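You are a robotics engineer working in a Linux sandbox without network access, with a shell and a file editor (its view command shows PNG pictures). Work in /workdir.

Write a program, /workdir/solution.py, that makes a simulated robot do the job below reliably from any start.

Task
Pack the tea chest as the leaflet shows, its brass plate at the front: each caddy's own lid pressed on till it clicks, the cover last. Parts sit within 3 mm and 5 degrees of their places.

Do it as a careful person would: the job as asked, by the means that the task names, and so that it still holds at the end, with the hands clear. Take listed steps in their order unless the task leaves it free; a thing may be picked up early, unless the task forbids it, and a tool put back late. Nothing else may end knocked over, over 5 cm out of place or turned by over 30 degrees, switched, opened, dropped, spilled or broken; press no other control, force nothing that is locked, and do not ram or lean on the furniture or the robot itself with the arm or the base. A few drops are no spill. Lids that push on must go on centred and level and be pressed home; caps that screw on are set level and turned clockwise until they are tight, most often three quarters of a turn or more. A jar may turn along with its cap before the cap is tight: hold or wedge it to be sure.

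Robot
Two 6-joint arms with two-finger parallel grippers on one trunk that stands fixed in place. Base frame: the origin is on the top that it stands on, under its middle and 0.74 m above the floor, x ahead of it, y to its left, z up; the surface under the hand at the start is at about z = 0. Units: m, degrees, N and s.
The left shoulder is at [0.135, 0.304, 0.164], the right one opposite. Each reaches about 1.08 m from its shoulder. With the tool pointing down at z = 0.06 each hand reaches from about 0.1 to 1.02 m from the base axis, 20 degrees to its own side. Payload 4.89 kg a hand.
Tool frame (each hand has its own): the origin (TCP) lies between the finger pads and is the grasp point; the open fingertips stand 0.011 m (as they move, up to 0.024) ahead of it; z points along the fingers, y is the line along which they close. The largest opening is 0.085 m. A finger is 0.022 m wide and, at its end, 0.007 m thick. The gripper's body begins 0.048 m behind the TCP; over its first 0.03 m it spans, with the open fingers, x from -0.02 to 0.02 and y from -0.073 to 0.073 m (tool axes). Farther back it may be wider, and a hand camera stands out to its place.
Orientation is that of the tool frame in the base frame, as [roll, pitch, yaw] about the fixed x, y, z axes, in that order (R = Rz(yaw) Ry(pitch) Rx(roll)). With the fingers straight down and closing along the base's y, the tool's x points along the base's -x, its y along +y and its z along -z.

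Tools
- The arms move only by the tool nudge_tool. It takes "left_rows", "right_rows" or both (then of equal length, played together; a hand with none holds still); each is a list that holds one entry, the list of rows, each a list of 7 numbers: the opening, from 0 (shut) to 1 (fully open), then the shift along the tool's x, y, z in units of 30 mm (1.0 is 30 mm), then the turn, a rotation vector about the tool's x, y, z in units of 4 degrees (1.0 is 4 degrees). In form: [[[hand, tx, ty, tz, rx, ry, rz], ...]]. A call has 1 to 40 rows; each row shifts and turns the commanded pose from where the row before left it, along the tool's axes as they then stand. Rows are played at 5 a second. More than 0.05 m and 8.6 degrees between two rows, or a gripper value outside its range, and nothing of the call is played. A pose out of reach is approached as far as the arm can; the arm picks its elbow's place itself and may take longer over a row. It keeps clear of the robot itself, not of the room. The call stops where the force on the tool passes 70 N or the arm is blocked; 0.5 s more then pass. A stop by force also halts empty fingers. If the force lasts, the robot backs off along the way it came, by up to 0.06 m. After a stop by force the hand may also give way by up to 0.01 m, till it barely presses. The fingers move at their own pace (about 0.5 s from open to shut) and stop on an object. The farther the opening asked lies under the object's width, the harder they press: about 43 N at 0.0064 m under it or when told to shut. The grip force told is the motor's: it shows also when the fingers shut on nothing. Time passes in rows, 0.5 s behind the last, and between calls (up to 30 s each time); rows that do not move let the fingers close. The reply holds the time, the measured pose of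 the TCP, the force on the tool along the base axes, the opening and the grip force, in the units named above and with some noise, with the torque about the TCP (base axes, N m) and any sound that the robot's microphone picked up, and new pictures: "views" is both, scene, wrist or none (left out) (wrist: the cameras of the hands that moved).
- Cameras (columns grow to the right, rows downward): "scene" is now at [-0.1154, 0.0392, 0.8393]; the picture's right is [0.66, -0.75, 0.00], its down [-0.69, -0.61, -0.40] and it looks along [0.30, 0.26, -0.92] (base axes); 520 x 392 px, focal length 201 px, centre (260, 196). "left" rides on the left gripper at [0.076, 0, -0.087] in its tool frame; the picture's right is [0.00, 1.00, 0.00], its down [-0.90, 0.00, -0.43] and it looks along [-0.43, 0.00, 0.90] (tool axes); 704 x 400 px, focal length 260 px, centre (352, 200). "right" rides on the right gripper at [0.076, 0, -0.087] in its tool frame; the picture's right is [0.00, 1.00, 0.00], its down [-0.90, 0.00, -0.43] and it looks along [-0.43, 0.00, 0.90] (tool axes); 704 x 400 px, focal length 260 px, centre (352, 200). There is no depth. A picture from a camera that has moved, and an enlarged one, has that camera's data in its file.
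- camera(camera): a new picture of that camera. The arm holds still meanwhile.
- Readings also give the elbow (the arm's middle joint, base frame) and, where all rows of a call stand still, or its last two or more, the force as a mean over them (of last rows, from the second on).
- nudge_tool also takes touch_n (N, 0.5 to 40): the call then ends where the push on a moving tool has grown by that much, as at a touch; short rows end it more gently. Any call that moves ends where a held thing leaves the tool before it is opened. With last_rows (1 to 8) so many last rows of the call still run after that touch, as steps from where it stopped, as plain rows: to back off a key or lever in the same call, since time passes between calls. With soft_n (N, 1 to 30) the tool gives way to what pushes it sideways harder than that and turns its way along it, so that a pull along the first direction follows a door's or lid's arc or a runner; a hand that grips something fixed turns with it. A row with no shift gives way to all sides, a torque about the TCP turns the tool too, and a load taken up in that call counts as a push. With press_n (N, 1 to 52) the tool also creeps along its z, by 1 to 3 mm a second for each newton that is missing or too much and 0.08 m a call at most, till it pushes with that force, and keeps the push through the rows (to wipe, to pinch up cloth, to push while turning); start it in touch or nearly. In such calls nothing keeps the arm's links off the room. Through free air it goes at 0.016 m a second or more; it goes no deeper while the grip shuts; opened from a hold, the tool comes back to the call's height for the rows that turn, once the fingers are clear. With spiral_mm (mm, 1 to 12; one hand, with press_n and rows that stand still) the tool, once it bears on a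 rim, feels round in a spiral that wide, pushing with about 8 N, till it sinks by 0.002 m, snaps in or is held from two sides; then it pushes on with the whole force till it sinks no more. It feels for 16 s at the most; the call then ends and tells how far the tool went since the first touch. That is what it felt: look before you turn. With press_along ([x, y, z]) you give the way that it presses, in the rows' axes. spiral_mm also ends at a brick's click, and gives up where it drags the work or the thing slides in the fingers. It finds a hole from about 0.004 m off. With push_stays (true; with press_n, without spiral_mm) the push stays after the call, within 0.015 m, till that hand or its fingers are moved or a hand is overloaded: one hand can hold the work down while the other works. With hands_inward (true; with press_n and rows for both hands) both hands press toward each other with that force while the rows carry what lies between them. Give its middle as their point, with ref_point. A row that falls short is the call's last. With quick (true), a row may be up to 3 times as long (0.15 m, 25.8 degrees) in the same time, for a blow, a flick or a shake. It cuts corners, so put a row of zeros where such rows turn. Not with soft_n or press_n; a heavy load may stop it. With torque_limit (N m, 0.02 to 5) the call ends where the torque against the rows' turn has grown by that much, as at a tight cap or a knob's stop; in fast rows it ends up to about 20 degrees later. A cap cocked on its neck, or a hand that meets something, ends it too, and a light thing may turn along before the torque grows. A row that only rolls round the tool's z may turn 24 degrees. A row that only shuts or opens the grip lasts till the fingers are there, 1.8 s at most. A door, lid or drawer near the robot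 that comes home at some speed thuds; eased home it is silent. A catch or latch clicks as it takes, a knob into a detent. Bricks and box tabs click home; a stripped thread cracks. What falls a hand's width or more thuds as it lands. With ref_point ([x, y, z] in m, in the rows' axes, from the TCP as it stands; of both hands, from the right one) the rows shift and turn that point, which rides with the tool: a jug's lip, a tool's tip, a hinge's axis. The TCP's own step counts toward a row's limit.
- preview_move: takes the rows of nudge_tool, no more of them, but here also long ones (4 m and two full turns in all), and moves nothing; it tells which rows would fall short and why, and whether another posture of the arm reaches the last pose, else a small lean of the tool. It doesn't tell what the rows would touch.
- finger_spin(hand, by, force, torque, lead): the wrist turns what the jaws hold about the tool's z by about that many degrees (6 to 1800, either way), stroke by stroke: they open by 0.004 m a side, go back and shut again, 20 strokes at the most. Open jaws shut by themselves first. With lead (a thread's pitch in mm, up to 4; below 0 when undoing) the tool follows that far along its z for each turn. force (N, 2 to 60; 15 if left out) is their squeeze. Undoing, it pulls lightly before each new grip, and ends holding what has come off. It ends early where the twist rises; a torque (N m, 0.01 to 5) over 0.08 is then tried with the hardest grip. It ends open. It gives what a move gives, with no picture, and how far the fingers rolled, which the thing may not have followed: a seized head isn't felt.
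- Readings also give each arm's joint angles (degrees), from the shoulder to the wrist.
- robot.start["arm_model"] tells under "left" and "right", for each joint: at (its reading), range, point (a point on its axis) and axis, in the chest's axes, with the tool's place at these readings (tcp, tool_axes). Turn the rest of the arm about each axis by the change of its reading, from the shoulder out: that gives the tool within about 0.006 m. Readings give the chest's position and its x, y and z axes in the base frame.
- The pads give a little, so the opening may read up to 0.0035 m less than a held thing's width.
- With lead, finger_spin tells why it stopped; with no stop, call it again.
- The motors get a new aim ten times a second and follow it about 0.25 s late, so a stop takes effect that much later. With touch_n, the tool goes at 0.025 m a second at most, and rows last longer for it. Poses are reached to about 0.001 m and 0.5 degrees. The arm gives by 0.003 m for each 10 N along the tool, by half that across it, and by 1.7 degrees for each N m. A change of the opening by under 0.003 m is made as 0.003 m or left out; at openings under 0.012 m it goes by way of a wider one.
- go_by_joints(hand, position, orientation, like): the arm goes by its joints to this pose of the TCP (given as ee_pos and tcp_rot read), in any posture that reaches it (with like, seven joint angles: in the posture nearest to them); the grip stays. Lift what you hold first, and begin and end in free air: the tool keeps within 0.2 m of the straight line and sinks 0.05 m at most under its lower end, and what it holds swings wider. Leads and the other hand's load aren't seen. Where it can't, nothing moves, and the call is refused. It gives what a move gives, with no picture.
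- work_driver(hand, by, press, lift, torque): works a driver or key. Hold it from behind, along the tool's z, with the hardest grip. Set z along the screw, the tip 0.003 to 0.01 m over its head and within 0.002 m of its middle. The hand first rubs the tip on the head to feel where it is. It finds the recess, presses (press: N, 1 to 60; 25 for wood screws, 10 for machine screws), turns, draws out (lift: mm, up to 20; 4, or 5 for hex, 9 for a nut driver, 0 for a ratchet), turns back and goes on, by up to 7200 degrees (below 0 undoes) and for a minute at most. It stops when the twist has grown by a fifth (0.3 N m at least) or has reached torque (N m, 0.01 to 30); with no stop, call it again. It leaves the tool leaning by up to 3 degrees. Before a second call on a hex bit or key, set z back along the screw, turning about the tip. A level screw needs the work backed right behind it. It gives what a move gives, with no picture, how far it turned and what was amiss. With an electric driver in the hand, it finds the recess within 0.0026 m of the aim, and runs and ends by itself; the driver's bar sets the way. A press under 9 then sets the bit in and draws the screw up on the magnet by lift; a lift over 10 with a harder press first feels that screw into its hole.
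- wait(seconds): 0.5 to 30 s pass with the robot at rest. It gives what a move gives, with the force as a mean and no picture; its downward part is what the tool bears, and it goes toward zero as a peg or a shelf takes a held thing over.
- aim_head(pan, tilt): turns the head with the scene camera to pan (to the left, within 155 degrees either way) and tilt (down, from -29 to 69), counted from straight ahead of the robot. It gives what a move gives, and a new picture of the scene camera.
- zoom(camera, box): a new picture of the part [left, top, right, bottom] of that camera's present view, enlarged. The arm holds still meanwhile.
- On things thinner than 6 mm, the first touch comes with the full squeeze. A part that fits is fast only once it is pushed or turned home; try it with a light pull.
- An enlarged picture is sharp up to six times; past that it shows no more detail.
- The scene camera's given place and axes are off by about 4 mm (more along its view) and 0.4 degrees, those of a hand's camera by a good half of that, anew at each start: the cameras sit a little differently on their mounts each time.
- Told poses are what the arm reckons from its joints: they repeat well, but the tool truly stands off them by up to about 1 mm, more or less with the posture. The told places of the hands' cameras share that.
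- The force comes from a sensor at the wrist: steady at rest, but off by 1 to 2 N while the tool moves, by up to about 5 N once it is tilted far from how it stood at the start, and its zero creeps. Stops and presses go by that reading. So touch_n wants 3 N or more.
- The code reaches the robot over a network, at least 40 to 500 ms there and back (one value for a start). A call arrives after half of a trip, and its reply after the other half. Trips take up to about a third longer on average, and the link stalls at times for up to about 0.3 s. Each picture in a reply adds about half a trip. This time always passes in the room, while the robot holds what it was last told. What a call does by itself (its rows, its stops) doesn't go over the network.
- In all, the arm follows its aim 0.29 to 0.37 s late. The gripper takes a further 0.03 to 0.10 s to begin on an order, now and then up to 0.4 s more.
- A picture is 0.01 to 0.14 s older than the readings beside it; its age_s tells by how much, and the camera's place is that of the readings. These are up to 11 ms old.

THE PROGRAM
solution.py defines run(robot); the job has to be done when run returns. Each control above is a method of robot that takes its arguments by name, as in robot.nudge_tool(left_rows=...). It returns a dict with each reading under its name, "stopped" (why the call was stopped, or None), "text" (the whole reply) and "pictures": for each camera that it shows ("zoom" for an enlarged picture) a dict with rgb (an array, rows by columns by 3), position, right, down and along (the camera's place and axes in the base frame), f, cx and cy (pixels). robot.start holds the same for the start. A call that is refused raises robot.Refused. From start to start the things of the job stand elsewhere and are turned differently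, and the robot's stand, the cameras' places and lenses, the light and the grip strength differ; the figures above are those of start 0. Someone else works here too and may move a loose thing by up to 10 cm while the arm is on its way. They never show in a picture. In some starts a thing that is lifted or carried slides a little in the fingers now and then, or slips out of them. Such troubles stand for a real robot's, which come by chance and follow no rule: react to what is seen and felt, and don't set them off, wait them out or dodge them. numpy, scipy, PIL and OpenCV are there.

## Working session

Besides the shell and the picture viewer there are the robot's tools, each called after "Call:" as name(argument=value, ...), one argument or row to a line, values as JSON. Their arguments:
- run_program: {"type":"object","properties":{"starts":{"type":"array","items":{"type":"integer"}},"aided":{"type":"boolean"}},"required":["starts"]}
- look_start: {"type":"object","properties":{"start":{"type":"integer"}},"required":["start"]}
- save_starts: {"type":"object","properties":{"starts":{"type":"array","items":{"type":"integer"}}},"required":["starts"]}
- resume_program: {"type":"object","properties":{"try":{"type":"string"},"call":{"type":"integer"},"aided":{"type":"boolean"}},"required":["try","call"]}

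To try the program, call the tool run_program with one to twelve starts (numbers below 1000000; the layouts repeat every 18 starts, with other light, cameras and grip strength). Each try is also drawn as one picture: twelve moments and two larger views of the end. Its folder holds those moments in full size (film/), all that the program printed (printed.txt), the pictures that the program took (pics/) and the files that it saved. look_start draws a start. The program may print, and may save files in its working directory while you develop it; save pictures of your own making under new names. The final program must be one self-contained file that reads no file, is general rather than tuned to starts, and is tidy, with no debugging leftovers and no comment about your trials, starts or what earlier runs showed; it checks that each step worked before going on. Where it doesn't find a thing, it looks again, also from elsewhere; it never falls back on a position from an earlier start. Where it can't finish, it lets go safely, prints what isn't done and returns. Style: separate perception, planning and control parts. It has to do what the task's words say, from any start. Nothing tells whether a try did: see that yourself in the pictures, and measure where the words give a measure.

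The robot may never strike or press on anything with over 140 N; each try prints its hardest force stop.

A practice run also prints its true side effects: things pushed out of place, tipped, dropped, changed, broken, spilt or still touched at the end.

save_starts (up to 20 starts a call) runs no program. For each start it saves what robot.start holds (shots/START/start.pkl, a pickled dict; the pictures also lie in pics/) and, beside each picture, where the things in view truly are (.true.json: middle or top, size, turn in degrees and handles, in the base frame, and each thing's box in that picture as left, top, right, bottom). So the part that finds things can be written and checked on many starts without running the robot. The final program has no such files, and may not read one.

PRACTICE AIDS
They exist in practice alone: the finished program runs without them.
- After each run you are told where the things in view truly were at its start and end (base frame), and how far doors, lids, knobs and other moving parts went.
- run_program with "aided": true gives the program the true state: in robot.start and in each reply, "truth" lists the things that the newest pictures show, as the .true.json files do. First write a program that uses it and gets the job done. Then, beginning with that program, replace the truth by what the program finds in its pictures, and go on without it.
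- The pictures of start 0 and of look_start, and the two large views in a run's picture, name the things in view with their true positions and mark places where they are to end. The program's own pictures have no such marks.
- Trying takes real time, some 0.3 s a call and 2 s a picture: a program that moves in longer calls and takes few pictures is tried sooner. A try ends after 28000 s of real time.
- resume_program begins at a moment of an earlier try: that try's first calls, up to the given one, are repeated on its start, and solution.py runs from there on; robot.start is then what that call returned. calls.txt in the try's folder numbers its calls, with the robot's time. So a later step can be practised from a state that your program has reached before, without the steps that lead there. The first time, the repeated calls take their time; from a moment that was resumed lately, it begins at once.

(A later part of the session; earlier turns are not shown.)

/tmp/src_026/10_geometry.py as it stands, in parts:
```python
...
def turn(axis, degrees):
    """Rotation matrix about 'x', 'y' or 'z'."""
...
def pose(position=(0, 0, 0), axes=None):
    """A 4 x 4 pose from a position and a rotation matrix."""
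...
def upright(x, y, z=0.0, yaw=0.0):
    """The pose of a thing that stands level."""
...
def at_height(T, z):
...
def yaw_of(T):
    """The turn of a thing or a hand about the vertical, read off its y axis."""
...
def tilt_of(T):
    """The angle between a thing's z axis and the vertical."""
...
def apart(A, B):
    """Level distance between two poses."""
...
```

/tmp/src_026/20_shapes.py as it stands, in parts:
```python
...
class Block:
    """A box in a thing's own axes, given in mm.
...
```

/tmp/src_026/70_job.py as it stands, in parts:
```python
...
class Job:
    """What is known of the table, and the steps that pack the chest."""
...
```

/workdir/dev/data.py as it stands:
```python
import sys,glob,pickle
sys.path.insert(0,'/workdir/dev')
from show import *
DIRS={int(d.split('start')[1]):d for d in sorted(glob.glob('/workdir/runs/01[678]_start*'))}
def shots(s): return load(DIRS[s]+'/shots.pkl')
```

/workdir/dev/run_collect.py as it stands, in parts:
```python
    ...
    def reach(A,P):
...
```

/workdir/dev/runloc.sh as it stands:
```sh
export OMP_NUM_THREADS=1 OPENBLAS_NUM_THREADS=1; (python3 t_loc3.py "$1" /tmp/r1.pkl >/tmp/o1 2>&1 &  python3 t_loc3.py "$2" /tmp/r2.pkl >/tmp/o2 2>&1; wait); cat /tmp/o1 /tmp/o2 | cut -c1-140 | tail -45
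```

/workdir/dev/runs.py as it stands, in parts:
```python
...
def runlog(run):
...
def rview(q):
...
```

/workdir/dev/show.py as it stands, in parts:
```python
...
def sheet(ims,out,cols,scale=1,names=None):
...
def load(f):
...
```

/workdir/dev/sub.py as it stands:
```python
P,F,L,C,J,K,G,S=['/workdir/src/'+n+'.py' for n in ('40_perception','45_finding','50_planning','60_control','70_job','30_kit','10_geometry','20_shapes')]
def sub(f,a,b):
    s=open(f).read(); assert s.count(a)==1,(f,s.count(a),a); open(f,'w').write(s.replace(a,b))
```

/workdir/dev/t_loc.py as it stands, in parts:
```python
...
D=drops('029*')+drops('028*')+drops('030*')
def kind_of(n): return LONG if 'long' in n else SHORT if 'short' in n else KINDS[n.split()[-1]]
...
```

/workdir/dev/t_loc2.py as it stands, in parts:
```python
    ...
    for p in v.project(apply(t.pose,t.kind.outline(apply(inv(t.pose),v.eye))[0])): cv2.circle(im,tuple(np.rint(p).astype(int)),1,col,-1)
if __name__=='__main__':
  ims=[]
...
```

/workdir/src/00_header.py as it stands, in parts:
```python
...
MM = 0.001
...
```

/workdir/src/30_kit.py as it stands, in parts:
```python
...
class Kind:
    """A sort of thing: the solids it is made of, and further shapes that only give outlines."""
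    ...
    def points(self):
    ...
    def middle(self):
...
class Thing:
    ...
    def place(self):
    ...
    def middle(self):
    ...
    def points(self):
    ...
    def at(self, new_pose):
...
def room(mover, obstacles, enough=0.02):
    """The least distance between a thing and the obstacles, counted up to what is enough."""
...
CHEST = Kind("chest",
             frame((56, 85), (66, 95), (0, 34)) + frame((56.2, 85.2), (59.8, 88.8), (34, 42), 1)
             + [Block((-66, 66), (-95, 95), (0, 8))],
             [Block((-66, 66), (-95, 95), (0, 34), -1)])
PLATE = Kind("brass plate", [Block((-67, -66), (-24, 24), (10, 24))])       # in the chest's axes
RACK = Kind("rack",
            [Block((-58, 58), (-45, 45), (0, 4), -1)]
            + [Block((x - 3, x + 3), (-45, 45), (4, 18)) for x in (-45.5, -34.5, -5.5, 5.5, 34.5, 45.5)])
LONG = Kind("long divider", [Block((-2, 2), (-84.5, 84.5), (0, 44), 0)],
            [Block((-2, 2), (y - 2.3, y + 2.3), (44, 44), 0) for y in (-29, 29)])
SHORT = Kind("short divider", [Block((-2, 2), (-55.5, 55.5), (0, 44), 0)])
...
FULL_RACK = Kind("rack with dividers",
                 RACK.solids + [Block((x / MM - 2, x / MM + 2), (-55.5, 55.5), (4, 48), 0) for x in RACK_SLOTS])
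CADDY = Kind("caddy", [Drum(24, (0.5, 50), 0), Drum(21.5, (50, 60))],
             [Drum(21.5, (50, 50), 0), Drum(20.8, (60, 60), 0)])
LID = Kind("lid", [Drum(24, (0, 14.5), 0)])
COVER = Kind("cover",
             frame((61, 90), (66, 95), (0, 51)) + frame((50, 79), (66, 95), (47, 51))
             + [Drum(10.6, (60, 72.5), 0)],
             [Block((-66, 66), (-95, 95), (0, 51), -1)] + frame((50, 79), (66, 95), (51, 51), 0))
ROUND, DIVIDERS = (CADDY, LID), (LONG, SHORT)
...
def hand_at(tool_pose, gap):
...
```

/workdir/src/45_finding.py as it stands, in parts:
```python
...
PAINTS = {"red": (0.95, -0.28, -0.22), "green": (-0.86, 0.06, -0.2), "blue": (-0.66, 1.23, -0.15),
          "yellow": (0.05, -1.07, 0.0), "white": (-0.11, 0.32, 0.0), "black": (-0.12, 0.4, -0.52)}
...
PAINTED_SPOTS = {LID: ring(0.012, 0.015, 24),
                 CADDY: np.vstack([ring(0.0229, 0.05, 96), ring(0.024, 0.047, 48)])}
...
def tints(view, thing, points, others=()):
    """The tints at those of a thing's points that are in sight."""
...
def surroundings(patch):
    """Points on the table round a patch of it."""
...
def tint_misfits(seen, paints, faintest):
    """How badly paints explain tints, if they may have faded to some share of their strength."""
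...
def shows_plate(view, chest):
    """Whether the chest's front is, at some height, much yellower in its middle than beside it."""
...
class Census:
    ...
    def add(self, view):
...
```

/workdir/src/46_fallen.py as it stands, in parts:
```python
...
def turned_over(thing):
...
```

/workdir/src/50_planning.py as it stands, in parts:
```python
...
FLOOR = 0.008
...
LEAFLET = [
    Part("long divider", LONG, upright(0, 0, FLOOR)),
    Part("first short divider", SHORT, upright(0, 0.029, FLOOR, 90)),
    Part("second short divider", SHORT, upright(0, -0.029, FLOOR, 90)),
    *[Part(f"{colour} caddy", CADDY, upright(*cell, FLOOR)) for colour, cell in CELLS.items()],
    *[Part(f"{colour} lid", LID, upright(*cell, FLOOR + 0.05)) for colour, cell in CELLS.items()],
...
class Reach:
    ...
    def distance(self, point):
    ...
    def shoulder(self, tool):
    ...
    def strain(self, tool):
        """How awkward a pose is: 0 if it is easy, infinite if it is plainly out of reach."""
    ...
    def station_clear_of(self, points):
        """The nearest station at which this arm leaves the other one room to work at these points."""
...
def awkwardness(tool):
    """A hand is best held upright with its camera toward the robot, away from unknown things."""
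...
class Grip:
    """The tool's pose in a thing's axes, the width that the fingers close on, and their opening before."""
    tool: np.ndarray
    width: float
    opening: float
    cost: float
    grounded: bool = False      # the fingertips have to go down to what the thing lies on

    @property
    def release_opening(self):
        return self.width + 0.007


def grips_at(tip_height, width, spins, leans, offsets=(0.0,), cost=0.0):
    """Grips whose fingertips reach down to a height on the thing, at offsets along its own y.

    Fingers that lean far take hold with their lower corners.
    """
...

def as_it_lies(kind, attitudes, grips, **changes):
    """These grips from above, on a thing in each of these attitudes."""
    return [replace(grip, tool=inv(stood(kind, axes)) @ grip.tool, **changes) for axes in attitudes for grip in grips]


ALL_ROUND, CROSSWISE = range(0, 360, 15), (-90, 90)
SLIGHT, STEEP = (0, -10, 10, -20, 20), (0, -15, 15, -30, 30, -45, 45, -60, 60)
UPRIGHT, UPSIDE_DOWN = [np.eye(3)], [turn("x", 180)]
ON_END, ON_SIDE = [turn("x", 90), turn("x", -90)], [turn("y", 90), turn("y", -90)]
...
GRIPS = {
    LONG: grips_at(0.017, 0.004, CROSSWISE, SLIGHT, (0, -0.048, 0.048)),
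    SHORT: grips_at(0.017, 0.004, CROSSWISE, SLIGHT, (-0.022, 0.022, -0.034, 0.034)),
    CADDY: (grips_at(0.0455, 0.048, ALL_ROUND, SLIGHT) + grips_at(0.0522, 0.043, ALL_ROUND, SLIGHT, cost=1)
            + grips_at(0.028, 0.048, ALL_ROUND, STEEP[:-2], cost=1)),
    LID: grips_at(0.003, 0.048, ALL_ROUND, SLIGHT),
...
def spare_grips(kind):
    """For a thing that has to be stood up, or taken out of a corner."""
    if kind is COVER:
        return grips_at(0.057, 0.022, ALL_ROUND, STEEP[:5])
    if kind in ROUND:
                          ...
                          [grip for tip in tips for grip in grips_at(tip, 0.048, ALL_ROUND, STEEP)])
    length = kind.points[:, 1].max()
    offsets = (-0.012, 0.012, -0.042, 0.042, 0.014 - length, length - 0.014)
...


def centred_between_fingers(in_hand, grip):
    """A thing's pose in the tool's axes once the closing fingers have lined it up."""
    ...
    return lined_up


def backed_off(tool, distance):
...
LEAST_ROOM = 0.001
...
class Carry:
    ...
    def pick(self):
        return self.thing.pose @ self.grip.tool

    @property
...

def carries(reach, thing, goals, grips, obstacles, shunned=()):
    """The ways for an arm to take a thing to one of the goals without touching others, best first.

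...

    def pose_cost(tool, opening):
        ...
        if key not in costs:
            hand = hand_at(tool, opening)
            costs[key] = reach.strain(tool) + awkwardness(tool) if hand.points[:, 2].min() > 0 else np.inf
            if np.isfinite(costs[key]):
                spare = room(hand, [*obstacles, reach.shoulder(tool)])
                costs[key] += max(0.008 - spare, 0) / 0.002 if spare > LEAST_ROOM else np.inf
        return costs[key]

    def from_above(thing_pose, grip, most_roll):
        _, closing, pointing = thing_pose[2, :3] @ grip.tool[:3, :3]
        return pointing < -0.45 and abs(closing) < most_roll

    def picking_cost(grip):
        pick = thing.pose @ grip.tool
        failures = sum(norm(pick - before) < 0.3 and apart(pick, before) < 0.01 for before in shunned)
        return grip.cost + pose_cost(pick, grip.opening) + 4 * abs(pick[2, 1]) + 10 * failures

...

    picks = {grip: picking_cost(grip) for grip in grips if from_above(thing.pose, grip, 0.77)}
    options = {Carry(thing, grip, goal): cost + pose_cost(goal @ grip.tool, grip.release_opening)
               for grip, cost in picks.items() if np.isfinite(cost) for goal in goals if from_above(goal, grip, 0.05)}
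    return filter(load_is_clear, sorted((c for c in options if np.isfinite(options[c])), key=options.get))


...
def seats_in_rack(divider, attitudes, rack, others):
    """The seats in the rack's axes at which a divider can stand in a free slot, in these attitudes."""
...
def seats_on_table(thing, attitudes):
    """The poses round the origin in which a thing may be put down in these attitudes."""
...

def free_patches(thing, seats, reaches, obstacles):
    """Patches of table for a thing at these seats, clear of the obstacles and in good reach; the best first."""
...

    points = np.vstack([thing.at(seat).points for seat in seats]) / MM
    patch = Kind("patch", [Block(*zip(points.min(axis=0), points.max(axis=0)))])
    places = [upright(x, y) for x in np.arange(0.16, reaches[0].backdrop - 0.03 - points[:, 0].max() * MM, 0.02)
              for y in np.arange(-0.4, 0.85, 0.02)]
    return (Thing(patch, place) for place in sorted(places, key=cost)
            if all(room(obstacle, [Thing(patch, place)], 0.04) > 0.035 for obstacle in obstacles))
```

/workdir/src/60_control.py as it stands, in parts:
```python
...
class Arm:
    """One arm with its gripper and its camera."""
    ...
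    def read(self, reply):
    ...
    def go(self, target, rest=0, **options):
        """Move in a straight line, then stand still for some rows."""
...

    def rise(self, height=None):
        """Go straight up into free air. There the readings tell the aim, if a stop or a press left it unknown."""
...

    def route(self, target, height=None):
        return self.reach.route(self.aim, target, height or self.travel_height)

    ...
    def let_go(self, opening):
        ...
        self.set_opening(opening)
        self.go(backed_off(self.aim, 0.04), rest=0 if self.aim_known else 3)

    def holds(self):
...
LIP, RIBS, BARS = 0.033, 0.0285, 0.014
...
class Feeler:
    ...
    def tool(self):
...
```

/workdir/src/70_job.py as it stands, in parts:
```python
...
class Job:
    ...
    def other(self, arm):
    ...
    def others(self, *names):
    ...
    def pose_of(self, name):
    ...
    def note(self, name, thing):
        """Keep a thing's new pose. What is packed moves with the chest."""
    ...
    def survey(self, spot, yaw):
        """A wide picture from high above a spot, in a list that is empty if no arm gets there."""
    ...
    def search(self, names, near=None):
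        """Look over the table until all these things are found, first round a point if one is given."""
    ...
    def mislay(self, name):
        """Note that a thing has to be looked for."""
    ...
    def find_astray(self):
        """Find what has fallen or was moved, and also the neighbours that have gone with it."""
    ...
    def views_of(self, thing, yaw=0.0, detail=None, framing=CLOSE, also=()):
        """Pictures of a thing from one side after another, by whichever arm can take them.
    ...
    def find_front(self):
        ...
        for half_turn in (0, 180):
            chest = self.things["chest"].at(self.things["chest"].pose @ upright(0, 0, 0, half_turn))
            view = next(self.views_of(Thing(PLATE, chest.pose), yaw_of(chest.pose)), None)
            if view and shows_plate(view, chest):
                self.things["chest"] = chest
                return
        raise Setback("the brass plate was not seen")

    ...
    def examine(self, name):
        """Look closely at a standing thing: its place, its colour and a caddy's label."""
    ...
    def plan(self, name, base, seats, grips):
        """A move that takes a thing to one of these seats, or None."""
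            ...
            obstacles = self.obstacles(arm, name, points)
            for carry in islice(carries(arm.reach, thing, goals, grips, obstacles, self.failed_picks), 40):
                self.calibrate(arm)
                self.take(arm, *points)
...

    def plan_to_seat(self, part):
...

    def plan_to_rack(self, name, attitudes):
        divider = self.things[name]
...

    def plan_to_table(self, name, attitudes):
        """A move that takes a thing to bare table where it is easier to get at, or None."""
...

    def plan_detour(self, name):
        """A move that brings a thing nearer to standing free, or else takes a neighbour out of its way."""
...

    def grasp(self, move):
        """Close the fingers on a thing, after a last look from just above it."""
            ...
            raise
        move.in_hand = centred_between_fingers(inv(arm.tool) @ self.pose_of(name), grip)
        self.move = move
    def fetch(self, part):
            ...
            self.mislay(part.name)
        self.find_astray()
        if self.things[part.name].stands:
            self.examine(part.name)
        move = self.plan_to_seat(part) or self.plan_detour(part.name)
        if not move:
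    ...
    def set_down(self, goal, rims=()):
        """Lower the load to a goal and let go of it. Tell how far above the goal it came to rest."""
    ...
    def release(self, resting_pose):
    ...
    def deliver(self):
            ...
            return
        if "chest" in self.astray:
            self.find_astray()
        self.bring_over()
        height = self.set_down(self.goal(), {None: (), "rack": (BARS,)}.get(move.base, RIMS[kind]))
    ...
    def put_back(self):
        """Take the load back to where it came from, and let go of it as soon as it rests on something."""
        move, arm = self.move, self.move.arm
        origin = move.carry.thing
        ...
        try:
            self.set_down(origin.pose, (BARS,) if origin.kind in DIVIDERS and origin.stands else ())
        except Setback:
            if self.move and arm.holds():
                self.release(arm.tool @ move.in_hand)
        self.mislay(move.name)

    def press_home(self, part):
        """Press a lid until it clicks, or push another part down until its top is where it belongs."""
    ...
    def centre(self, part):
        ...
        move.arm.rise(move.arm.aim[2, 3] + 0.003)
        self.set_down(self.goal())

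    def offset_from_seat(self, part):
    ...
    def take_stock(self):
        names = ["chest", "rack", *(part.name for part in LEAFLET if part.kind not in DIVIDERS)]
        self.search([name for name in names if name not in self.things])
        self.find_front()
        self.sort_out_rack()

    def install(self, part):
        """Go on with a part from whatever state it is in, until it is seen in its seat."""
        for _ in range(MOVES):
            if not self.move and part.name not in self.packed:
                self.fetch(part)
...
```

```bash
cd /workdir/dev; python3 - <<'E'
from sub import *
W='/workdir/src/46_fallen.py'
s=open(C).read(); a=s.index('    def rise(self'); b=s.index('    def route(self')
s=s[:a]+'''    def get_clear(self, target):
        """Go straight into free air. There the readings tell the aim, if a stop or a press left it unknown."""
        self.go(target, rest=0 if self.aim_known else 3)
        if not self.aim_known:
            self.aim, self.aim_known = self.tool, True

    def rise(self, height=None):
        self.get_clear(at_height(self.aim, max(self.aim[2, 3], height or self.travel_height)))

'''+s[b:]
open(C,'w').write(s)
sub(C,'self.go(backed_off(self.aim, 0.04), rest=0 if self.aim_known else 3)','self.get_clear(backed_off(self.aim, 0.04))')
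sub(J,'''            chest = self.things["chest"].at(self.things["chest"].pose @ upright(0, 0, 0, half_turn))
            view = next(self.views_of(Thing(PLATE, chest.pose), yaw_of(chest.pose)), None)
            if view and shows_plate(view, chest):
                self.things["chest"] = chest
                return
''','''            self.note("chest", self.things["chest"].at(self.pose_of("chest") @ upright(0, 0, 0, half_turn)))
            view = next(self.views_of(Thing(PLATE, self.pose_of("chest")), yaw_of(self.pose_of("chest"))), None)
            if view and shows_plate(view, self.things["chest"]):
                return
''')
sub(J,'''        if "chest" in self.astray:
            self.find_astray()
''','')
sub(J,'''        try:
            self.set_down(origin.pose, (BARS,) if origin.kind in DIVIDERS and origin.stands else ())
        except Setback:
            if self.move and arm.holds():
                self.release(arm.tool @ move.in_hand)
        self.mislay(move.name)
''','''        self.leave(origin.pose, (BARS,) if origin.kind in DIVIDERS and origin.stands else ())
        self.mislay(move.name)

    def leave(self, goal, rims=()):
        """Set the load down, and let go of it even if it comes to rest short of its goal."""
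        try:
            self.set_down(goal, rims)
        except Setback:
            if not (self.move and self.move.arm.holds()):
                raise
            self.release(self.move.arm.tool @ self.move.in_hand)
''')
sub(J,'''        """Take the load back to where it came from, and let go of it as soon as it rests on something."""
''','')
sub(J,'''0.003)
        self.set_down(self.goal())''','''0.003)
        self.leave(self.goal())''')
sub(J,'''        for _ in range(MOVES):
''','''        self.find_astray()
        for _ in range(MOVES):
''')
sub(J,'''        self.search([name for name in names if name not in self.things])
''','''        self.search([name for name in names if name not in self.things])
        self.find_astray()
''')
s=open(J).read(); a=s.index('    def plan_detour'); b=s.index('    def grasp(')
s=s[:a]+'''    def detours(self, name):
        """Moves that bring a thing nearer to standing free, and then such as take a neighbour out of its way."""
        thing = self.things[name]
        if can_be_gripped(thing, self.others(name)):
            if thing.kind in DIVIDERS:
                self.examine("rack")
                for attitudes in [UPRIGHT] if thing.stands else [UPRIGHT, ON_END, UPSIDE_DOWN]:
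                    yield self.plan_to_rack(name, attitudes)
            else:
                yield self.plan_to_table(name, UPRIGHT)
            if not thing.stands and thing.kind is not COVER:
                yield self.plan_to_table(name, ON_SIDE)
        distances = {key: room(other, [thing], 0.1) for key, other in self.things.items()
                     if other.kind in (*ROUND, COVER) and key not in (name, *self.packed)}
        for neighbour in sorted(distances, key=distances.get):
            if distances[neighbour] < (0.04 if thing.stands else 0.1):
                yield self.plan_to_table(neighbour, UPRIGHT)

'''+s[b:]
open(J,'w').write(s)
sub(J,'self.plan_to_seat(part) or self.plan_detour(part.name)','self.plan_to_seat(part) or next(filter(None, self.detours(part.name)), None)')
sub(L,'''    def from_above(thing_pose, grip, most_roll):
        _, closing, pointing = thing_pose[2, :3] @ grip.tool[:3, :3]
        return pointing < -0.45 and abs(closing) < most_roll

''','')
sub(L,'''            hand = hand_at(tool, opening)
            costs[key] = reach.strain(tool) + awkwardness(tool) if hand.points[:, 2].min() > 0 else np.inf
            if np.isfinite(costs[key]):
                spare = room(hand, [*obstacles, reach.shoulder(tool)])
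''','''            costs[key] = reach.strain(tool) + awkwardness(tool)
            if np.isfinite(costs[key]):
                spare = room_for_hand(tool, opening, [*obstacles, reach.shoulder(tool)])
''')
sub(L,'if from_above(thing.pose, grip, 0.77)}','if grip.comes_from_above(thing.pose)}')
sub(L,'''if np.isfinite(cost) for goal in goals if from_above(goal, grip, 0.05)}''','''if np.isfinite(cost)
               for goal in goals if grip.comes_from_above(goal, most_slope=0.05)}''')
sub(L,'''        return self.width + 0.007
''','''        return self.width + 0.007

    def comes_from_above(self, thing_pose, most_slope=0.77):
        """Whether the fingers would point downward, and close along a line that is level enough."""
        _, closing, pointing = thing_pose[2, :3] @ self.tool[:3, :3]
        return pointing < -0.45 and abs(closing) < most_slope
''')
sub(L,'''def carries(reach''','''def room_for_hand(tool, opening, obstacles):
    hand = hand_at(tool, opening)
    return room(hand, obstacles) if hand.points[:, 2].min() > 0 else 0


def can_be_gripped(thing, obstacles):
    return any(room_for_hand(thing.pose @ grip.tool, grip.opening, obstacles) > LEAST_ROOM
               for grip in GRIPS[thing.kind] + spare_grips(thing.kind) if grip.comes_from_above(thing.pose))


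def carries(reach''')
E
cat > t_plan.py <<'E'
import sys,glob,time,pickle
for f in sorted(glob.glob('/workdir/src/*.py')): exec(compile(open(f).read(),f,'exec'))
np.set_printoptions(precision=2,suppress=True,linewidth=170)
KINDS={k.name:k for k in (CHEST,PLATE,RACK,FULL_RACK,LONG,SHORT,CADDY,LID,COVER)}
class R:
    Refused=KeyError
    start={f'{s}_{k}':v for s,y in (('left',.3),('right',-.3)) for k,v in dict(ee_pos=[.5,y,.3],tcp_rot=[180,0,180],finger_gap=.085,wrist_force=[0,0,0],wrist_torque=[0,0,0]).items()}
class V:
    def frames(s,p): return np.ones(1,bool)
Arm.can_follow=lambda s,l:True
Job.calibrate=lambda s,a:None
def _take(s,arm,*p): s.other(arm).station=max(s.other(arm).station,s.other(arm).reach.station_clear_of(p)); arm.station=0; s.arm=arm
Job.take=_take; Job.examine=lambda s,n:s.labels_read.add(n); Job.survey=lambda s,*a:[V()]
def is_bare(*a): return True
def mk(W,packed):
    j=Job(R()); j.things=dict(W); j.note('chest',j.things['chest']); j.packed=set(packed); return j
def lean(T): return f"{np.degrees(np.arcsin(T[2,0])):.0f}/{np.degrees(np.arcsin(T[2,1])):.0f}y{yaw_of(T):.0f}"
def solve(j,name,most=7):
    part=next(p for p in LEAFLET if p.name==name); out=[]
    for _ in range(most):
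        if j.things[name].stands: j.labels_read.add(name)
        m=j.plan_to_seat(part) or next(filter(None,j.detours(name)),None)
        if not m: out.append('STUCK'); break
        g=j.pose_of(m.base)@m.seat; j.note(m.name,j.things[m.name].at(g))
        if m.base not in (None,'rack'): out.append('SEAT'); j.packed.add(name); break
        out.append(f"{m.arm.side[0]}:{'' if m.name==name else m.name+'>'}{m.base or 'tab'} t{tilt_of(g):.0f} w{m.carry.grip.width*1000:.0f}{'g'*m.carry.grip.grounded} {lean(m.carry.pick)}>{lean(m.carry.drop)}")
    return out
if __name__=='__main__':
    RES={**pickle.load(open('/tmp/r1.pkl','rb')),**pickle.load(open('/tmp/r2.pkl','rb'))}
    for n in eval(sys.argv[1]):
        if n not in RES: continue
        name,p,W,packed=RES[n]; W={k:Thing(KINDS[a],b) for k,(a,b) in W.items()}
        part=next(q for q in LEAFLET if q.name==name); W[name]=Thing(part.kind,p)
        if part.kind is LID: c=name.replace('lid','caddy'); W[c]=Thing(CADDY,W['chest'].pose@at_height(part.seat,FLOOR)); packed={*packed,c}
        t0=time.time(); print(n,name[:8],f"t{tilt_of(p):.0f} z{W[name].middle[2]*1000:.0f}",' | '.join(solve(mk(W,packed),name)),f"{time.time()-t0:.0f}s",flush=True)
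E
mkdir -p keep; cp /tmp/r1.pkl /tmp/r2.pkl keep/; (OMP_NUM_THREADS=1 timeout 560 python3 t_plan.py 'range(0,41,2)' > /tmp/p1 2>&1 &  OMP_NUM_THREADS=1 timeout 560 python3 t_plan.py 'range(1,41,2)' > /tmp/p2 2>&1; wait); sort -n /tmp/p1 /tmp/p2 | cut -c1-200
```

```text
0 long div t109 z38 l:rack t90 w44g 41/-19y48>-30/0y-0 | l:rack t0 w4 -30/0y-90>60/0y90 | SEAT 1s
1 first sh t0 z26 l:rack t0 w4 -0/0y90>0/0y90 | SEAT 1s
2 second s t39 z20 l:cover>tab t0 w22 0/0y-5>0/0y-0 | STUCK 1s
3 long div t95 z22 l:rack t90 w44g -42/5y95>60/0y0 | l:rack t0 w4 -30/0y90>60/0y-90 | SEAT 2s
4 first sh t31 z34 l:rack t0 w4 -9/30y57>0/0y90 | SEAT 1s
5 second s t96 z4 l:rack t90 w44g -30/6y108>60/0y0 | l:rack t90 w44 30/0y0>30/0y0 | l:rack t90 w44 30/0y0>30/0y0 | l:rack t90 w44 30/0y0>30/0y0 | l:rack t90 w44 30/0y0>30/0y0 | l:rack t90 w44 30/0y0>3
6 long div t90 z44 l:rack t90 w44 -30/0y33>60/0y0 | l:rack t0 w4 60/0y-90>-30/0y90 | SEAT 2s
7 first sh t75 z24 l:cover>tab t0 w22 0/0y8>0/0y-0 | l:cover>tab t0 w22 0/0y-0>0/0y-0 | l:cover>tab t0 w22 0/0y-0>0/0y-0 | l:cover>tab t0 w22 0/0y-0>0/0y-0 | l:cover>tab t0 w22 0/0y-0>0/0y-0 | l:cover
8 second s t89 z1 l:rack t90 w44g -45/1y36>45/0y0 | l:rack t0 w4 -30/0y-90>60/0y-90 | SEAT 1s
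9 long div t15 z46 l:rack t0 w4 15/-0y89>0/0y90 | SEAT 1s
10 first sh t90 z2 l:rack t90 w44g -30/-0y-26>60/0y-0 | r:rack t0 w4 45/0y90>-45/0y-90 | SEAT 2s
11 second s t90 z20 l:rack t90 w44g 30/0y-83>-60/-0y0 | l:rack t0 w4 60/-0y-90>-30/0y90 | SEAT 1s
12 first sh t0 z26 SEAT 0s
13 second s t90 z2 l:cover>tab t0 w22 0/0y0>0/0y-0 | l:rack t90 w44g 30/0y22>-60/-0y0 | l:rack t0 w4 60/-0y-90>-30/0y90 | SEAT 1s
14 long div t0 z26 SEAT 0s
15 first sh t93 z34 l:rack t90 w44 21/3y-12>-45/0y0 | l:rack t0 w4 -45/0y90>45/0y90 | SEAT 1s
16 second s t80 z34 l:rack t90 w44g 23/-10y14>-45/-0y0 | l:rack t0 w4 -30/-0y90>60/0y90 | SEAT 1s
17 long div t13 z25 l:rack t90 w4 58/-13y90>-30/-0y90 | l:rack t0 w4 -45/-0y90>45/0y90 | SEAT 3s
18 first sh t55 z18 l:cover>tab t0 w22 0/0y-4>0/0y-0 | STUCK 0s
19 second s t145 z27 l:rack t90 w4 -23/35y50>60/-0y-90 | r:rack t0 w4 45/0y90>-45/0y90 | SEAT 2s
20 second s t0 z26 SEAT 0s
21 long div t41 z18 l:rack t0 w4 -0/-41y-12>0/0y-90 | SEAT 1s
22 first sh t90 z31 l:rack t90 w44g -28/0y-101>30/0y0 | l:rack t0 w4 60/0y-90>-30/0y90 | SEAT 2s
23 second s t82 z32 l:rack t90 w44g -16/8y-85>45/0y0 | r:rack t0 w4 30/0y90>-60/0y-90 | SEAT 2s
24 second s t94 z21 l:rack t90 w44g -30/4y91>60/0y-0 | l:rack t0 w4 60/0y-90>-30/0y90 | SEAT 2s
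25 second s t32 z22 l:rack t0 w4 -10/-31y-73>-15/0y90 | SEAT 1s
26 green ca t0 z30 SEAT 1s
27 red cadd t90 z24 l:tab t0 w48 -29/9y-5>60/0y60 | SEAT 1s
28 yellow c t0 z30 SEAT 1s
29 green li t180 z7 l:tab t90 w48 -30/0y0>60/-0y-0 | l:tab t0 w48 -30/0y-0>60/0y-0 | SEAT 3s
30 green ca t0 z31 SEAT 1s
31 red cadd t0 z30 SEAT 1s
32 yellow c t142 z56 l:tab t90 w48 -8/6y7>45/-0y-0 | l:tab t0 w48 -30/-0y0>60/0y-30 | SEAT 10s
33 white ca t90 z24 l:tab t0 w48 -30/-0y40>60/0y-0 | SEAT 1s
34 green ca t90 z24 l:tab t0 w48 60/-0y-26>-30/0y-0 | SEAT 1s
35 red cadd t0 z31 SEAT 1s
36 green ca t0 z30 SEAT 1s
37 red cadd t0 z83 SEAT 1s
38 yellow c t90 z24 l:tab t90 w48 30/1y22>30/-0y-0 | r:tab t0 w48 -30/0y-0>60/0y-45 | SEAT 3s
39 blue cad t90 z24 l:tab t0 w48 60/-0y-96>-30/0y-0 | SEAT 2s
40 green li t180 z7 r:tab t90 w48 60/0y-30>-30/0y-45 | r:tab t0 w48 60/0y-45>-30/0y-30 | SEAT 4s
```

```bash
cd /workdir/dev; cat > t_plan2.py <<'E'
from t_plan import *
RES={**pickle.load(open('keep/r1.pkl','rb')),**pickle.load(open('keep/r2.pkl','rb'))}
from runs import runlog, rview
from t_loc import D
from data import sheet
ims=[]
for n in (2,7,18,5):
    name,p,W,packed=RES[n]; W={k:Thing(KINDS[a],b) for k,(a,b) in W.items()}; t=Thing(SHORT,p); W[name]=t
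    q=inv(W['rack'].pose)@p
    print(n,'in rack',(inv(W['rack'].pose)@np.r_[t.middle,1])[:3]*1000,'axes z comps',p[2,:3],'chest',W['chest'].place,[ (k,round(room(t,[o],.05)*1000)) for k,o in W.items() if k!=name and room(t,[o],.05)<.03])
    ob=[o for k,o in W.items() if k not in (name,'cover')]
    r=sorted(((room_for_hand(p@g.tool,g.opening,ob),g.width,lean(p@g.tool)) for g in spare_grips(SHORT) if g.comes_from_above(p)),reverse=True)
    print('   ',len(r),[(round(a*1000,1),b,c) for a,b,c in r[:5]])
    ims.append(rview(runlog(D[n]['run'])[D[n]['close'][0]]).rgb)
sheet(ims,'/workdir/pics/a.png',2,0.7,['2','7','18','5'])
E
python3 t_plan2.py | cut -c1-250
```

```text
2 in rack [-15.61   9.72  19.95] axes z comps [ 0.63 -0.02  0.77] chest [0.29 0.39 0.  ] [('rack', -2), ('first short divider', -2)]
    336 [(0, 0.004, '34/-39y-89'), (0, 0.004, '34/-39y-89'), (0, 0.004, '34/-39y-89'), (0, 0.004, '34/-39y-89'), (0, 0.004, '34/-39y-89')]
7 in rack [-18.36   2.17  23.78] axes z comps [ 0.97 -0.    0.26] chest [ 0.29 -0.02  0.  ] [('rack', 0), ('second short divider', 3)]
    288 [(0, 0.044, '-57/15y90'), (0, 0.044, '-57/15y90'), (0, 0.044, '-57/15y90'), (0, 0.044, '-57/15y90'), (0, 0.044, '-57/15y90')]
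18 in rack [ 12.14 -36.13  18.03] axes z comps [0.81 0.04 0.58] chest [0.34 0.04 0.  ] [('rack', -1), ('second short divider', 28), ('long divider', 14)]
    224 [(0, 0.044, '37/-35y-85'), (0, 0.044, '37/-35y-85'), (0, 0.044, '37/-35y-85'), (0, 0.044, '37/-35y-85'), (0, 0.044, '37/-35y-85')]
5 in rack [ 206.44 -119.89    4.11] axes z comps [ 0.99 -0.01 -0.1 ] chest [0.29 0.39 0.  ] [('black lid', 5), ('cover', 3)]
    288 [(20.0, 0.044, '59/6y108'), (20.0, 0.044, '59/6y108'), (20.0, 0.044, '44/6y108'), (20.0, 0.044, '44/6y108'), (20.0, 0.044, '30/-6y-72')]
```

View /workdir/pics/a.png

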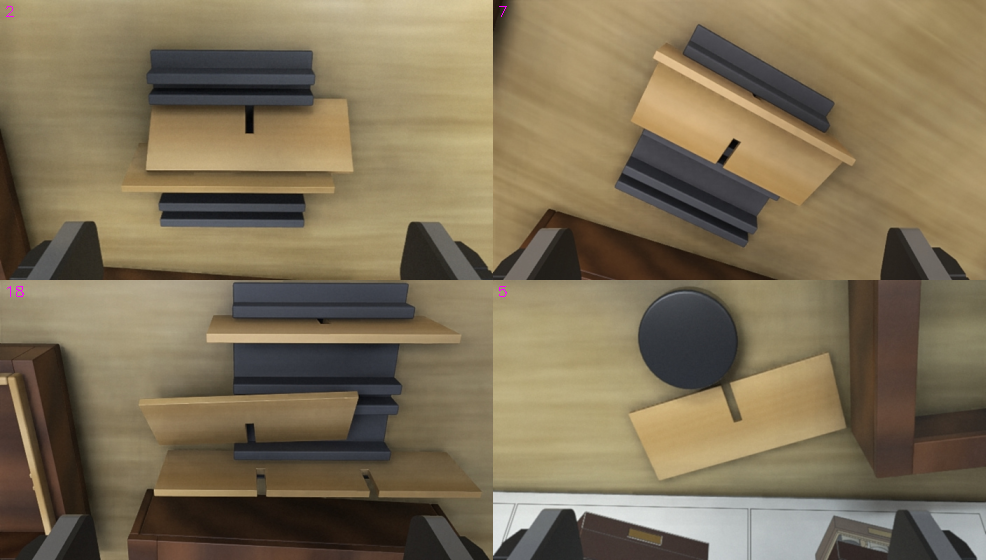

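```bash
cd /workdir/dev; python3 - <<'E'
from sub import *
sub(L,'''    grounded: bool = False      # the fingertips have to go down to what the thing lies on
''','''    grounded: bool = False      # the fingertips have to go down to what the thing lies on
    righting: np.ndarray = field(default_factory=pose)      # how the closing fingers move the thing
''')
sub(L,'''    def comes_from_above(self, thing_pose, most_slope=0.77):
        """Whether the fingers would point downward, and close along a line that is level enough."""
        _, closing, pointing = thing_pose[2, :3] @ self.tool[:3, :3]
        return pointing < -0.45 and abs(closing) < most_slope
''','''    def pick(self, thing):
        return thing.pose @ self.righting @ self.tool


def points_down(tool, most_slope=0.77):
    """Whether the fingers point downward, and close along a line that is level enough."""
    return tool[2, 2] < -0.45 and abs(tool[2, 1]) < most_slope
''')
sub(L,'''def as_it_lies(kind, attitudes, grips, **changes):
    """These grips from above, on a thing in each of these attitudes."""
    return [replace(grip, tool=inv(stood(kind, axes)) @ grip.tool, **changes) for axes in attitudes for grip in grips]
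''','''def as_it_lies(kind, attitudes, grips):
    """These grips from above, on a thing in each of these attitudes."""
    return [replace(grip, tool=inv(lying) @ grip.tool, righting=inv(lying) @ grip.righting @ lying)
            for lying in (stood(kind, axes) for axes in attitudes) for grip in grips]
''')
sub(L,'''    SHORT: grips_at(0.017, 0.004, CROSSWISE, SLIGHT, (-0.022, 0.022, -0.034, 0.034)),
''','''    SHORT: [grip for tip, cost in ((0.017, 0), (0.03, 4), (0.036, 6))
            for grip in grips_at(tip, 0.004, CROSSWISE, SLIGHT, (-0.022, 0.022, -0.034, 0.034), cost)],
''')
s=open(L).read(); a=s.index('    length = kind.points[:, 1].max()'); b=s.index('def centred_between')
s=s[:a]+'''    end = kind.points[:, 1].max() - 0.008
    offsets = (-0.012, 0.012, -0.042, 0.042)
    by_faces = [grip for tip, cost in ((0.017, 0), (0.03, 1.5))
                for grip in grips_at(tip, 0.004, CROSSWISE, STEEP, (*offsets, -end, end), cost)]
    by_faces += [replace(grip, opening=0.088 * np.sin(np.radians(angle)) + 0.011, righting=pose(axes=turn("y", way * angle)))
                 for angle, tip in ((25, 0.028), (40, 0.021)) for way in (-1, 1)
                 for grip in grips_at(tip, 0.004, CROSSWISE, STEEP[:5], offsets, angle / 8)[::2]]
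    by_edges = grips_at(-0.008, 0.044, CROSSWISE, STEEP, offsets, 1)
    by_edges += [replace(grip, grounded=True) for grip in grips_at(0.0015, 0.044, CROSSWISE, STEEP, offsets, 2)]
    return as_it_lies(kind, UPRIGHT + UPSIDE_DOWN, by_faces) + as_it_lies(kind, ON_SIDE, by_edges)


'''+s[b:]
open(L,'w').write(s)
sub(L,'        return self.thing.pose @ self.grip.tool\n','        return self.grip.pick(self.thing)\n')
sub(L,'''    return any(room_for_hand(thing.pose @ grip.tool, grip.opening, obstacles) > LEAST_ROOM
               for grip in GRIPS[thing.kind] + spare_grips(thing.kind) if grip.comes_from_above(thing.pose))''','''    return any(room_for_hand(grip.pick(thing), grip.opening, obstacles) > LEAST_ROOM
               for grip in GRIPS[thing.kind] + spare_grips(thing.kind) if points_down(grip.pick(thing)))''')
sub(L,'        pick = thing.pose @ grip.tool\n','        pick = grip.pick(thing)\n')
sub(L,'if grip.comes_from_above(thing.pose)}','if points_down(grip.pick(thing))}')
sub(L,'if grip.comes_from_above(goal, most_slope=0.05)}','if points_down(goal @ grip.tool, most_slope=0.05)}')
sub(J,'inv(arm.tool) @ self.pose_of(name), grip)','inv(arm.tool) @ self.pose_of(name) @ grip.righting, grip)')
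sub(J,'''            for carry in islice(carries(arm.reach, thing, goals, grips, obstacles, self.failed_picks), 40):
''','''            ways = carries(arm.reach, thing, goals, grips, obstacles, self.failed_picks)
            for carry in islice((carry for carry in ways if leads_on(carry.goal.tobytes())), 40):
''')
E
python3 - <<'E'
import sys; sys.path.insert(0,'/workdir/dev')
from sub import *
sub(J,'''            ways = carries(arm.reach, thing, goals, grips, obstacles, self.failed_picks)
            for carry in islice((carry for carry in ways if leads_on(carry.goal.tobytes())), 40):
''','''            for carry in islice(carries(arm.reach, thing, goals, grips, obstacles, self.failed_picks), 40):
''')
s=open(J).read(); a=s.index('    def plan_to_rack'); b=s.index('    def grasp(')
s=s[:a]+'''    def plan_twin_to_seat(self, part):
        """The short dividers are alike: where the first has fallen, the second may take its place."""
        names = [name for name, thing in self.things.items() if thing.kind is SHORT and name not in self.packed]
        if part.name not in names or len(names) < 2 or self.things[part.name].stands:
            return None
        twins = [self.things[name] for name in names]
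        self.things.update(zip(names, twins[::-1]))
        move = self.plan_to_seat(part)
        if not move:
            self.things.update(zip(names, twins))
        return move

    def plan_to_rack(self, name, attitudes):
        """A move that stands a divider in a free slot; on end only if it can be set upright from there."""
        divider, rack, others = self.things[name], self.things["rack"], self.others(name, "rack")
        upright_goals = [rack.pose @ seat for seat in seats_in_rack(divider, UPRIGHT, rack, others)]

        def leads_on(stop):
            return norm(stop.points - divider.points, axis=1).max() > 0.02 and (attitudes is not ON_END or any(
                any(carries(arm.reach, stop, upright_goals, spare_grips(stop.kind), [rack, *others])) for arm in self.arms))

        seats = [seat for seat in seats_in_rack(divider, attitudes, rack, others) if leads_on(divider.at(rack.pose @ seat))]
        return self.plan(name, "rack", seats, spare_grips(divider.kind))

    def plan_to_table(self, name, attitudes, keep_off=()):
        """A move that takes a thing to bare table where it is easier to get at, or None."""
        thing = self.things[name]
        seats = seats_on_table(thing, attitudes)
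        nearest = [min((arm.reach for arm in self.arms), key=lambda reach: abs(reach.distance(point) - 0.55))
                   for point in (thing.place, self.things["chest"].place)]
        views, tried = [], []
        for patch in islice(free_patches(thing, seats, nearest, [*self.others(name), *keep_off]), 300):
            if any(apart(patch.pose, before) < 0.05 for before in tried):
                continue
            if not any(view.frames(surroundings(patch)).all() for view in views):
                views += self.survey(patch.place[:2] + (0.05, 0), 0)
            if any(is_bare(view, patch, self.others()) for view in views):
                tried.append(patch.pose)
                goals = [patch.pose @ seat for seat in seats]
                move = (thing.stands and self.plan(name, None, goals, GRIPS[thing.kind])
                        or self.plan(name, None, goals, spare_grips(thing.kind)))
                if move or len(tried) == 4:
                    return move
        return None

    def options(self, part):
        """Moves for a part, the better first: to its seat, nearer to standing free, or of what is in its way."""
        name, thing = part.name, self.things[part.name]
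        yield self.plan_to_seat(part)
        yield self.plan_twin_to_seat(part)
        if can_be_gripped(thing, self.others(name)):
            if thing.kind in DIVIDERS:
                self.examine("rack")
                for attitudes in [UPRIGHT] if thing.stands else [UPRIGHT, ON_END, UPSIDE_DOWN]:
                    yield self.plan_to_rack(name, attitudes)
            else:
                yield self.plan_to_table(name, UPRIGHT)
            if not thing.stands and thing.kind is not COVER:
                yield self.plan_to_table(name, ON_SIDE)
        space = working_space(thing)
        crowding = {key: room(other, [space]) for key, other in self.things.items()
                    if other.kind in (*ROUND, COVER) and key not in (name, *self.packed)}
        for neighbour in sorted(crowding, key=crowding.get):
            if crowding[neighbour] < 0.01:
                yield self.plan_to_table(neighbour, UPRIGHT, keep_off=[space])

'''+s[b:]
open(J,'w').write(s)
sub(J,'self.plan_to_seat(part) or next(filter(None, self.detours(part.name)), None)','next(filter(None, self.options(part)), None)')
sub(L,'''def free_patches(''','''def box_round(points, margin=0.0):
    """A kind that is a plain box round these points, down to the table."""
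    low, high = points.min(axis=0) - margin, points.max(axis=0) + margin
    return Kind("box", [Block(*zip(low * (1, 1, 0) / MM, high / MM))])


def working_space(thing):
    """The room that a hand may need round a thing."""
    return Thing(box_round(thing.points, 0.02 if thing.stands else 0.07), pose())


def free_patches(''')
sub(L,'''    points = np.vstack([thing.at(seat).points for seat in seats]) / MM
    patch = Kind("patch", [Block(*zip(points.min(axis=0), points.max(axis=0)))])
    places = [upright(x, y) for x in np.arange(0.16, reaches[0].backdrop - 0.03 - points[:, 0].max() * MM, 0.02)
              for y in np.arange(-0.4, 0.85, 0.02)]
    return (Thing(patch, place) for place in sorted(places, key=cost)
            if all(room(obstacle, [Thing(patch, place)], 0.04) > 0.035 for obstacle in obstacles))
''','''    box = box_round(np.vstack([thing.at(seat).points for seat in seats]))
    xs = np.arange(0.16, reaches[0].backdrop - 0.03 - box.points[:, 0].max(), 0.02)
    places = sorted((upright(x, y) for x in xs for y in np.arange(-0.4, 0.85, 0.02)), key=cost)
    return (patch for patch in (Thing(box, place) for place in places) if room(patch, obstacles, 0.04) > 0.035
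            and all(room(obstacle, [patch], 0.04) > 0.035 for obstacle in obstacles))
''')
sub('/workdir/dev/t_plan.py',"j.plan_to_seat(part) or next(filter(None,j.detours(name)),None)","next(filter(None,j.options(part)),None)")
sub('/workdir/dev/t_plan.py',"'g'*m.carry.grip.grounded}","'g'*m.carry.grip.grounded}{'R%.0f'%tilt_of(m.carry.grip.righting) if tilt_of(m.carry.grip.righting)>1 else ''}")
sub('/workdir/dev/t_plan.py',"open('/tmp/r1.pkl','rb')),**pickle.load(open('/tmp/r2.pkl'","open('keep/r1.pkl','rb')),**pickle.load(open('keep/r2.pkl'")
sub('/workdir/dev/t_plan.py',"' | '.join(solve(mk(W,packed),name))","' | '.join(solve(j:=mk(W,packed),name)+(solve(j,'second short divider') if name[0]=='f' and 'second short divider' in W and not j.things['second short divider'].stands else []))")
E
(OMP_NUM_THREADS=1 timeout 560 python3 t_plan.py 'range(0,26,2)' > /tmp/p1 2>&1 &  OMP_NUM_THREADS=1 timeout 560 python3 t_plan.py 'range(1,26,2)' > /tmp/p2 2>&1; wait); sort -n /tmp/p1 /tmp/p2 | cut -c1-200
```

```text
0 long div t109 z38 l:rack t90 w44g 41/-19y48>-30/0y-0 | l:rack t0 w4 45/0y90>-45/0y90 | SEAT 10s
1 first sh t0 z26 SEAT | l:rack t0 w4 -0/0y90>0/0y90 | SEAT 2s
2 second s t39 z20 l:rack t0 w4R40 -1/-1y90>0/0y90 | SEAT 2s
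3 long div t95 z22 l:rack t90 w44g -42/5y95>60/0y0 | l:rack t0 w4 -60/0y90>30/0y90 | SEAT 11s
4 first sh t31 z34 SEAT | l:rack t0 w4R25 -9/5y52>0/0y90 | SEAT 1s
5 second s t96 z4 l:rack t90 w44g -30/6y108>60/0y0 | l:rack t0 w4R25 -60/0y115>30/0y90 | SEAT 10s
6 long div t90 z44 l:rack t0 w4R40 -0/50y33>0/0y-90 | SEAT 1s
7 first sh t75 z24 l:cover>tab t0 w22 0/0y8>0/0y-0 | STUCK 2s
8 second s t89 z1 l:rack t90 w44g -45/1y36>45/0y0 | l:rack t0 w4 -30/0y-90>60/0y-90 | SEAT 10s
9 long div t15 z46 l:rack t0 w4 15/-0y89>0/0y90 | SEAT 1s
10 first sh t90 z2 SEAT | l:rack t90 w44g -30/-0y-26>60/0y-0 | l:rack t0 w4R40 60/0y50>-30/0y90 | SEAT 13s
11 second s t90 z20 l:rack t0 w4R40 10/50y-83>15/0y-90 | SEAT 1s
12 first sh t0 z26 SEAT 1s
13 second s t90 z2 SEAT 1s
14 long div t0 z26 SEAT 0s
15 first sh t93 z34 SEAT | l:rack t90 w44g 36/3y-12>-30/0y0 | l:rack t0 w4 -30/0y90>60/0y90 | SEAT 13s
16 second s t80 z34 l:rack t90 w44g 23/-10y14>-45/-0y0 | l:rack t0 w4 -30/-0y90>60/0y90 | SEAT 13s
17 long div t13 z25 l:rack t0 w4 0/-13y90>0/0y-90 | SEAT 1s
18 first sh t55 z18 SEAT | l:rack t0 w4R40 2/15y-87>0/0y90 | SEAT 1s
19 second s t145 z27 l:rack t90 w4R25 -29/10y50>60/-0y-90 | l:rack t0 w4R25 60/0y65>-30/0y90 | SEAT 9s
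20 second s t0 z26 SEAT 0s
21 long div t41 z18 l:rack t0 w4R40 -0/-1y-12>0/0y-90 | SEAT 1s
22 first sh t90 z31 SEAT | l:rack t0 w4R40 -32/-41y47>0/0y-90 | SEAT 1s
23 second s t82 z32 l:rack t90 w44g -16/8y-85>45/0y0 | l:rack t0 w4R40 60/0y50>-30/0y90 | SEAT 17s
24 second s t94 z21 l:rack t90 w44g -30/4y91>60/0y-0 | l:rack t0 w4 60/0y-90>-30/0y90 | SEAT 32s
25 second s t32 z22 l:rack t0 w4R25 3/-6y-75>0/0y-90 | SEAT 1s
```

```bash
cd /workdir/dev; python3 - <<'E'
from sub import *
sub(L,'''        return thing.pose @ self.righting @ self.tool
''','''        return thing.pose @ self.righting @ self.tool

    def suits(self, thing):
        """Whether it comes from above. One that rights a thing is only for what leans on a long edge."""
        if np.trace(self.righting) > 3.99:
            return points_down(self.pick(thing))
        face, edge = np.abs(thing.pose[2, :2])
        return edge < 0.25 and points_down(self.pick(thing), min(face - 0.25, 0.5))
''')
sub(L,'spare_grips(thing.kind) if points_down(grip.pick(thing)))','spare_grips(thing.kind) if grip.suits(thing))')
sub(L,'for grip in grips if points_down(grip.pick(thing))}','for grip in grips if grip.suits(thing)}')
sub(L,'offsets, angle / 8)[::2]]','offsets, angle / 6)[::2]]')
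E
python3 - <<'E' | cut -c1-250
from t_plan import *
RES={**pickle.load(open('keep/r1.pkl','rb')),**pickle.load(open('keep/r2.pkl','rb'))}
name,p,W,packed=RES[7]; W={k:Thing(KINDS[a],b) for k,(a,b) in W.items()}; W[name]=Thing(SHORT,p)
print(packed,[(k,t.stands,np.round((inv(W['rack'].pose)@t.pose)[:3,3]*1000)) for k,t in W.items() if t.kind in DIVIDERS])
t=W['second short divider']
for ob in [k for k in W if room(W[k],[t],.1)<.06 and W[k] is not t]:
    print(ob,max(round(room_for_hand(g.pick(t),g.opening,[W[ob]])*1000,1) for g in GRIPS[SHORT]))
E
```

```text
set() [('second short divider', np.True_, array([-45.,  -0.,   4.])), ('long divider', np.False_, array([  46., -173.,   44.])), ('first short divider', np.False_, array([ 3.,  2., 18.]))]
rack 20.0
first short divider 9.6
```

```bash
cd /workdir/dev; cat > t_paint.py <<'E'
from t_loc import *
RES={**pickle.load(open('keep/r1.pkl','rb')),**pickle.load(open('keep/r2.pkl','rb'))}
def mis(vs,t):
    seen=np.vstack([tints(v,w,PAINTED_SPOTS[t.kind]) for v in vs for w in (t,turned_over(t))])
    return tint_misfits(np.median(seen,axis=0),list(PAINTS.values()),0.5)
for n in range(26,41):
    g=D[n]; Lg=runlog(g['run']); name,p,W,packed=RES[n]; t=Thing(kind_of(name),p); out=[]
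    for role in ('area','close'):
        vs=[rview(Lg[i]) for i in g[role]]
        try: m=mis(vs,t); out.append(f"{list(PAINTS)[m.argmin()]} own{m[list(PAINTS).index(name.split()[0])]:.2f} best2 {np.sort(m)[:2]}")
        except Exception as e: out.append('-')
    print(n,name,f"t{tilt_of(p):.0f} e{norm(t.middle-g['true']['centre'])*1000:.0f}",' | '.join(out), 'd',round(norm(np.array(g['true']['centre'][:2])-g['spot']),2))
E
python3 t_paint.py 2>&1 | grep -v Warn | cut -c1-200
```

```text
  return _methods._mean(a, axis=axis, dtype=dtype,
  ret = um.true_divide(
26 green caddy t0 e2 green own0.22 best2 [0.22 0.36] | green own0.15 best2 [0.15 0.47] d 0.01
27 red caddy t90 e2 red own0.07 best2 [0.07 0.88] | red own0.13 best2 [0.13 0.69] d 0.22
28 yellow caddy t0 e2 yellow own0.27 best2 [0.27 0.44] | yellow own0.10 best2 [0.1  0.69] d 0.12
29 green lid t180 e1 green own0.07 best2 [0.07 0.59] | green own0.21 best2 [0.21 0.75] d 0.13
30 green caddy t0 e49 yellow own0.83 best2 [0.17 0.63] | yellow own0.75 best2 [0.06 0.57] d 0.19
31 red caddy t0 e224 yellow own0.58 best2 [0.04 0.58] | red own0.35 best2 [0.35 0.35] d 0.13
32 yellow caddy t142 e1 yellow own0.01 best2 [0.01 1.01] | yellow own0.02 best2 [0.02 0.98] d 0.06
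33 white caddy t90 e1 white own0.01 best2 [0.01 0.3 ] | white own0.02 best2 [0.02 0.3 ] d 0.13
34 green caddy t90 e1 red own0.35 best2 [0.35 0.35] | green own0.00 best2 [0.   0.66] d 0.34
35 red caddy t0 e1 red own0.14 best2 [0.14 0.53] | red own0.14 best2 [0.14 0.73] d 0.1
36 green caddy t0 e68 yellow own0.67 best2 [0.15 0.52] | yellow own0.66 best2 [0.11 0.55] d 0.11
37 red caddy t0 e2 red own0.07 best2 [0.07 0.75] | red own0.06 best2 [0.06 0.83] d 0.03
38 yellow caddy t90 e1 yellow own0.02 best2 [0.02 0.87] | yellow own0.08 best2 [0.08 0.65] d 0.14
39 blue caddy t90 e1 blue own0.10 best2 [0.1  0.75] | blue own0.15 best2 [0.15 0.59] d 0.16
40 green lid t180 e1 green own0.10 best2 [0.1  0.72] | green own0.11 best2 [0.11 0.7 ] d 0.16
```

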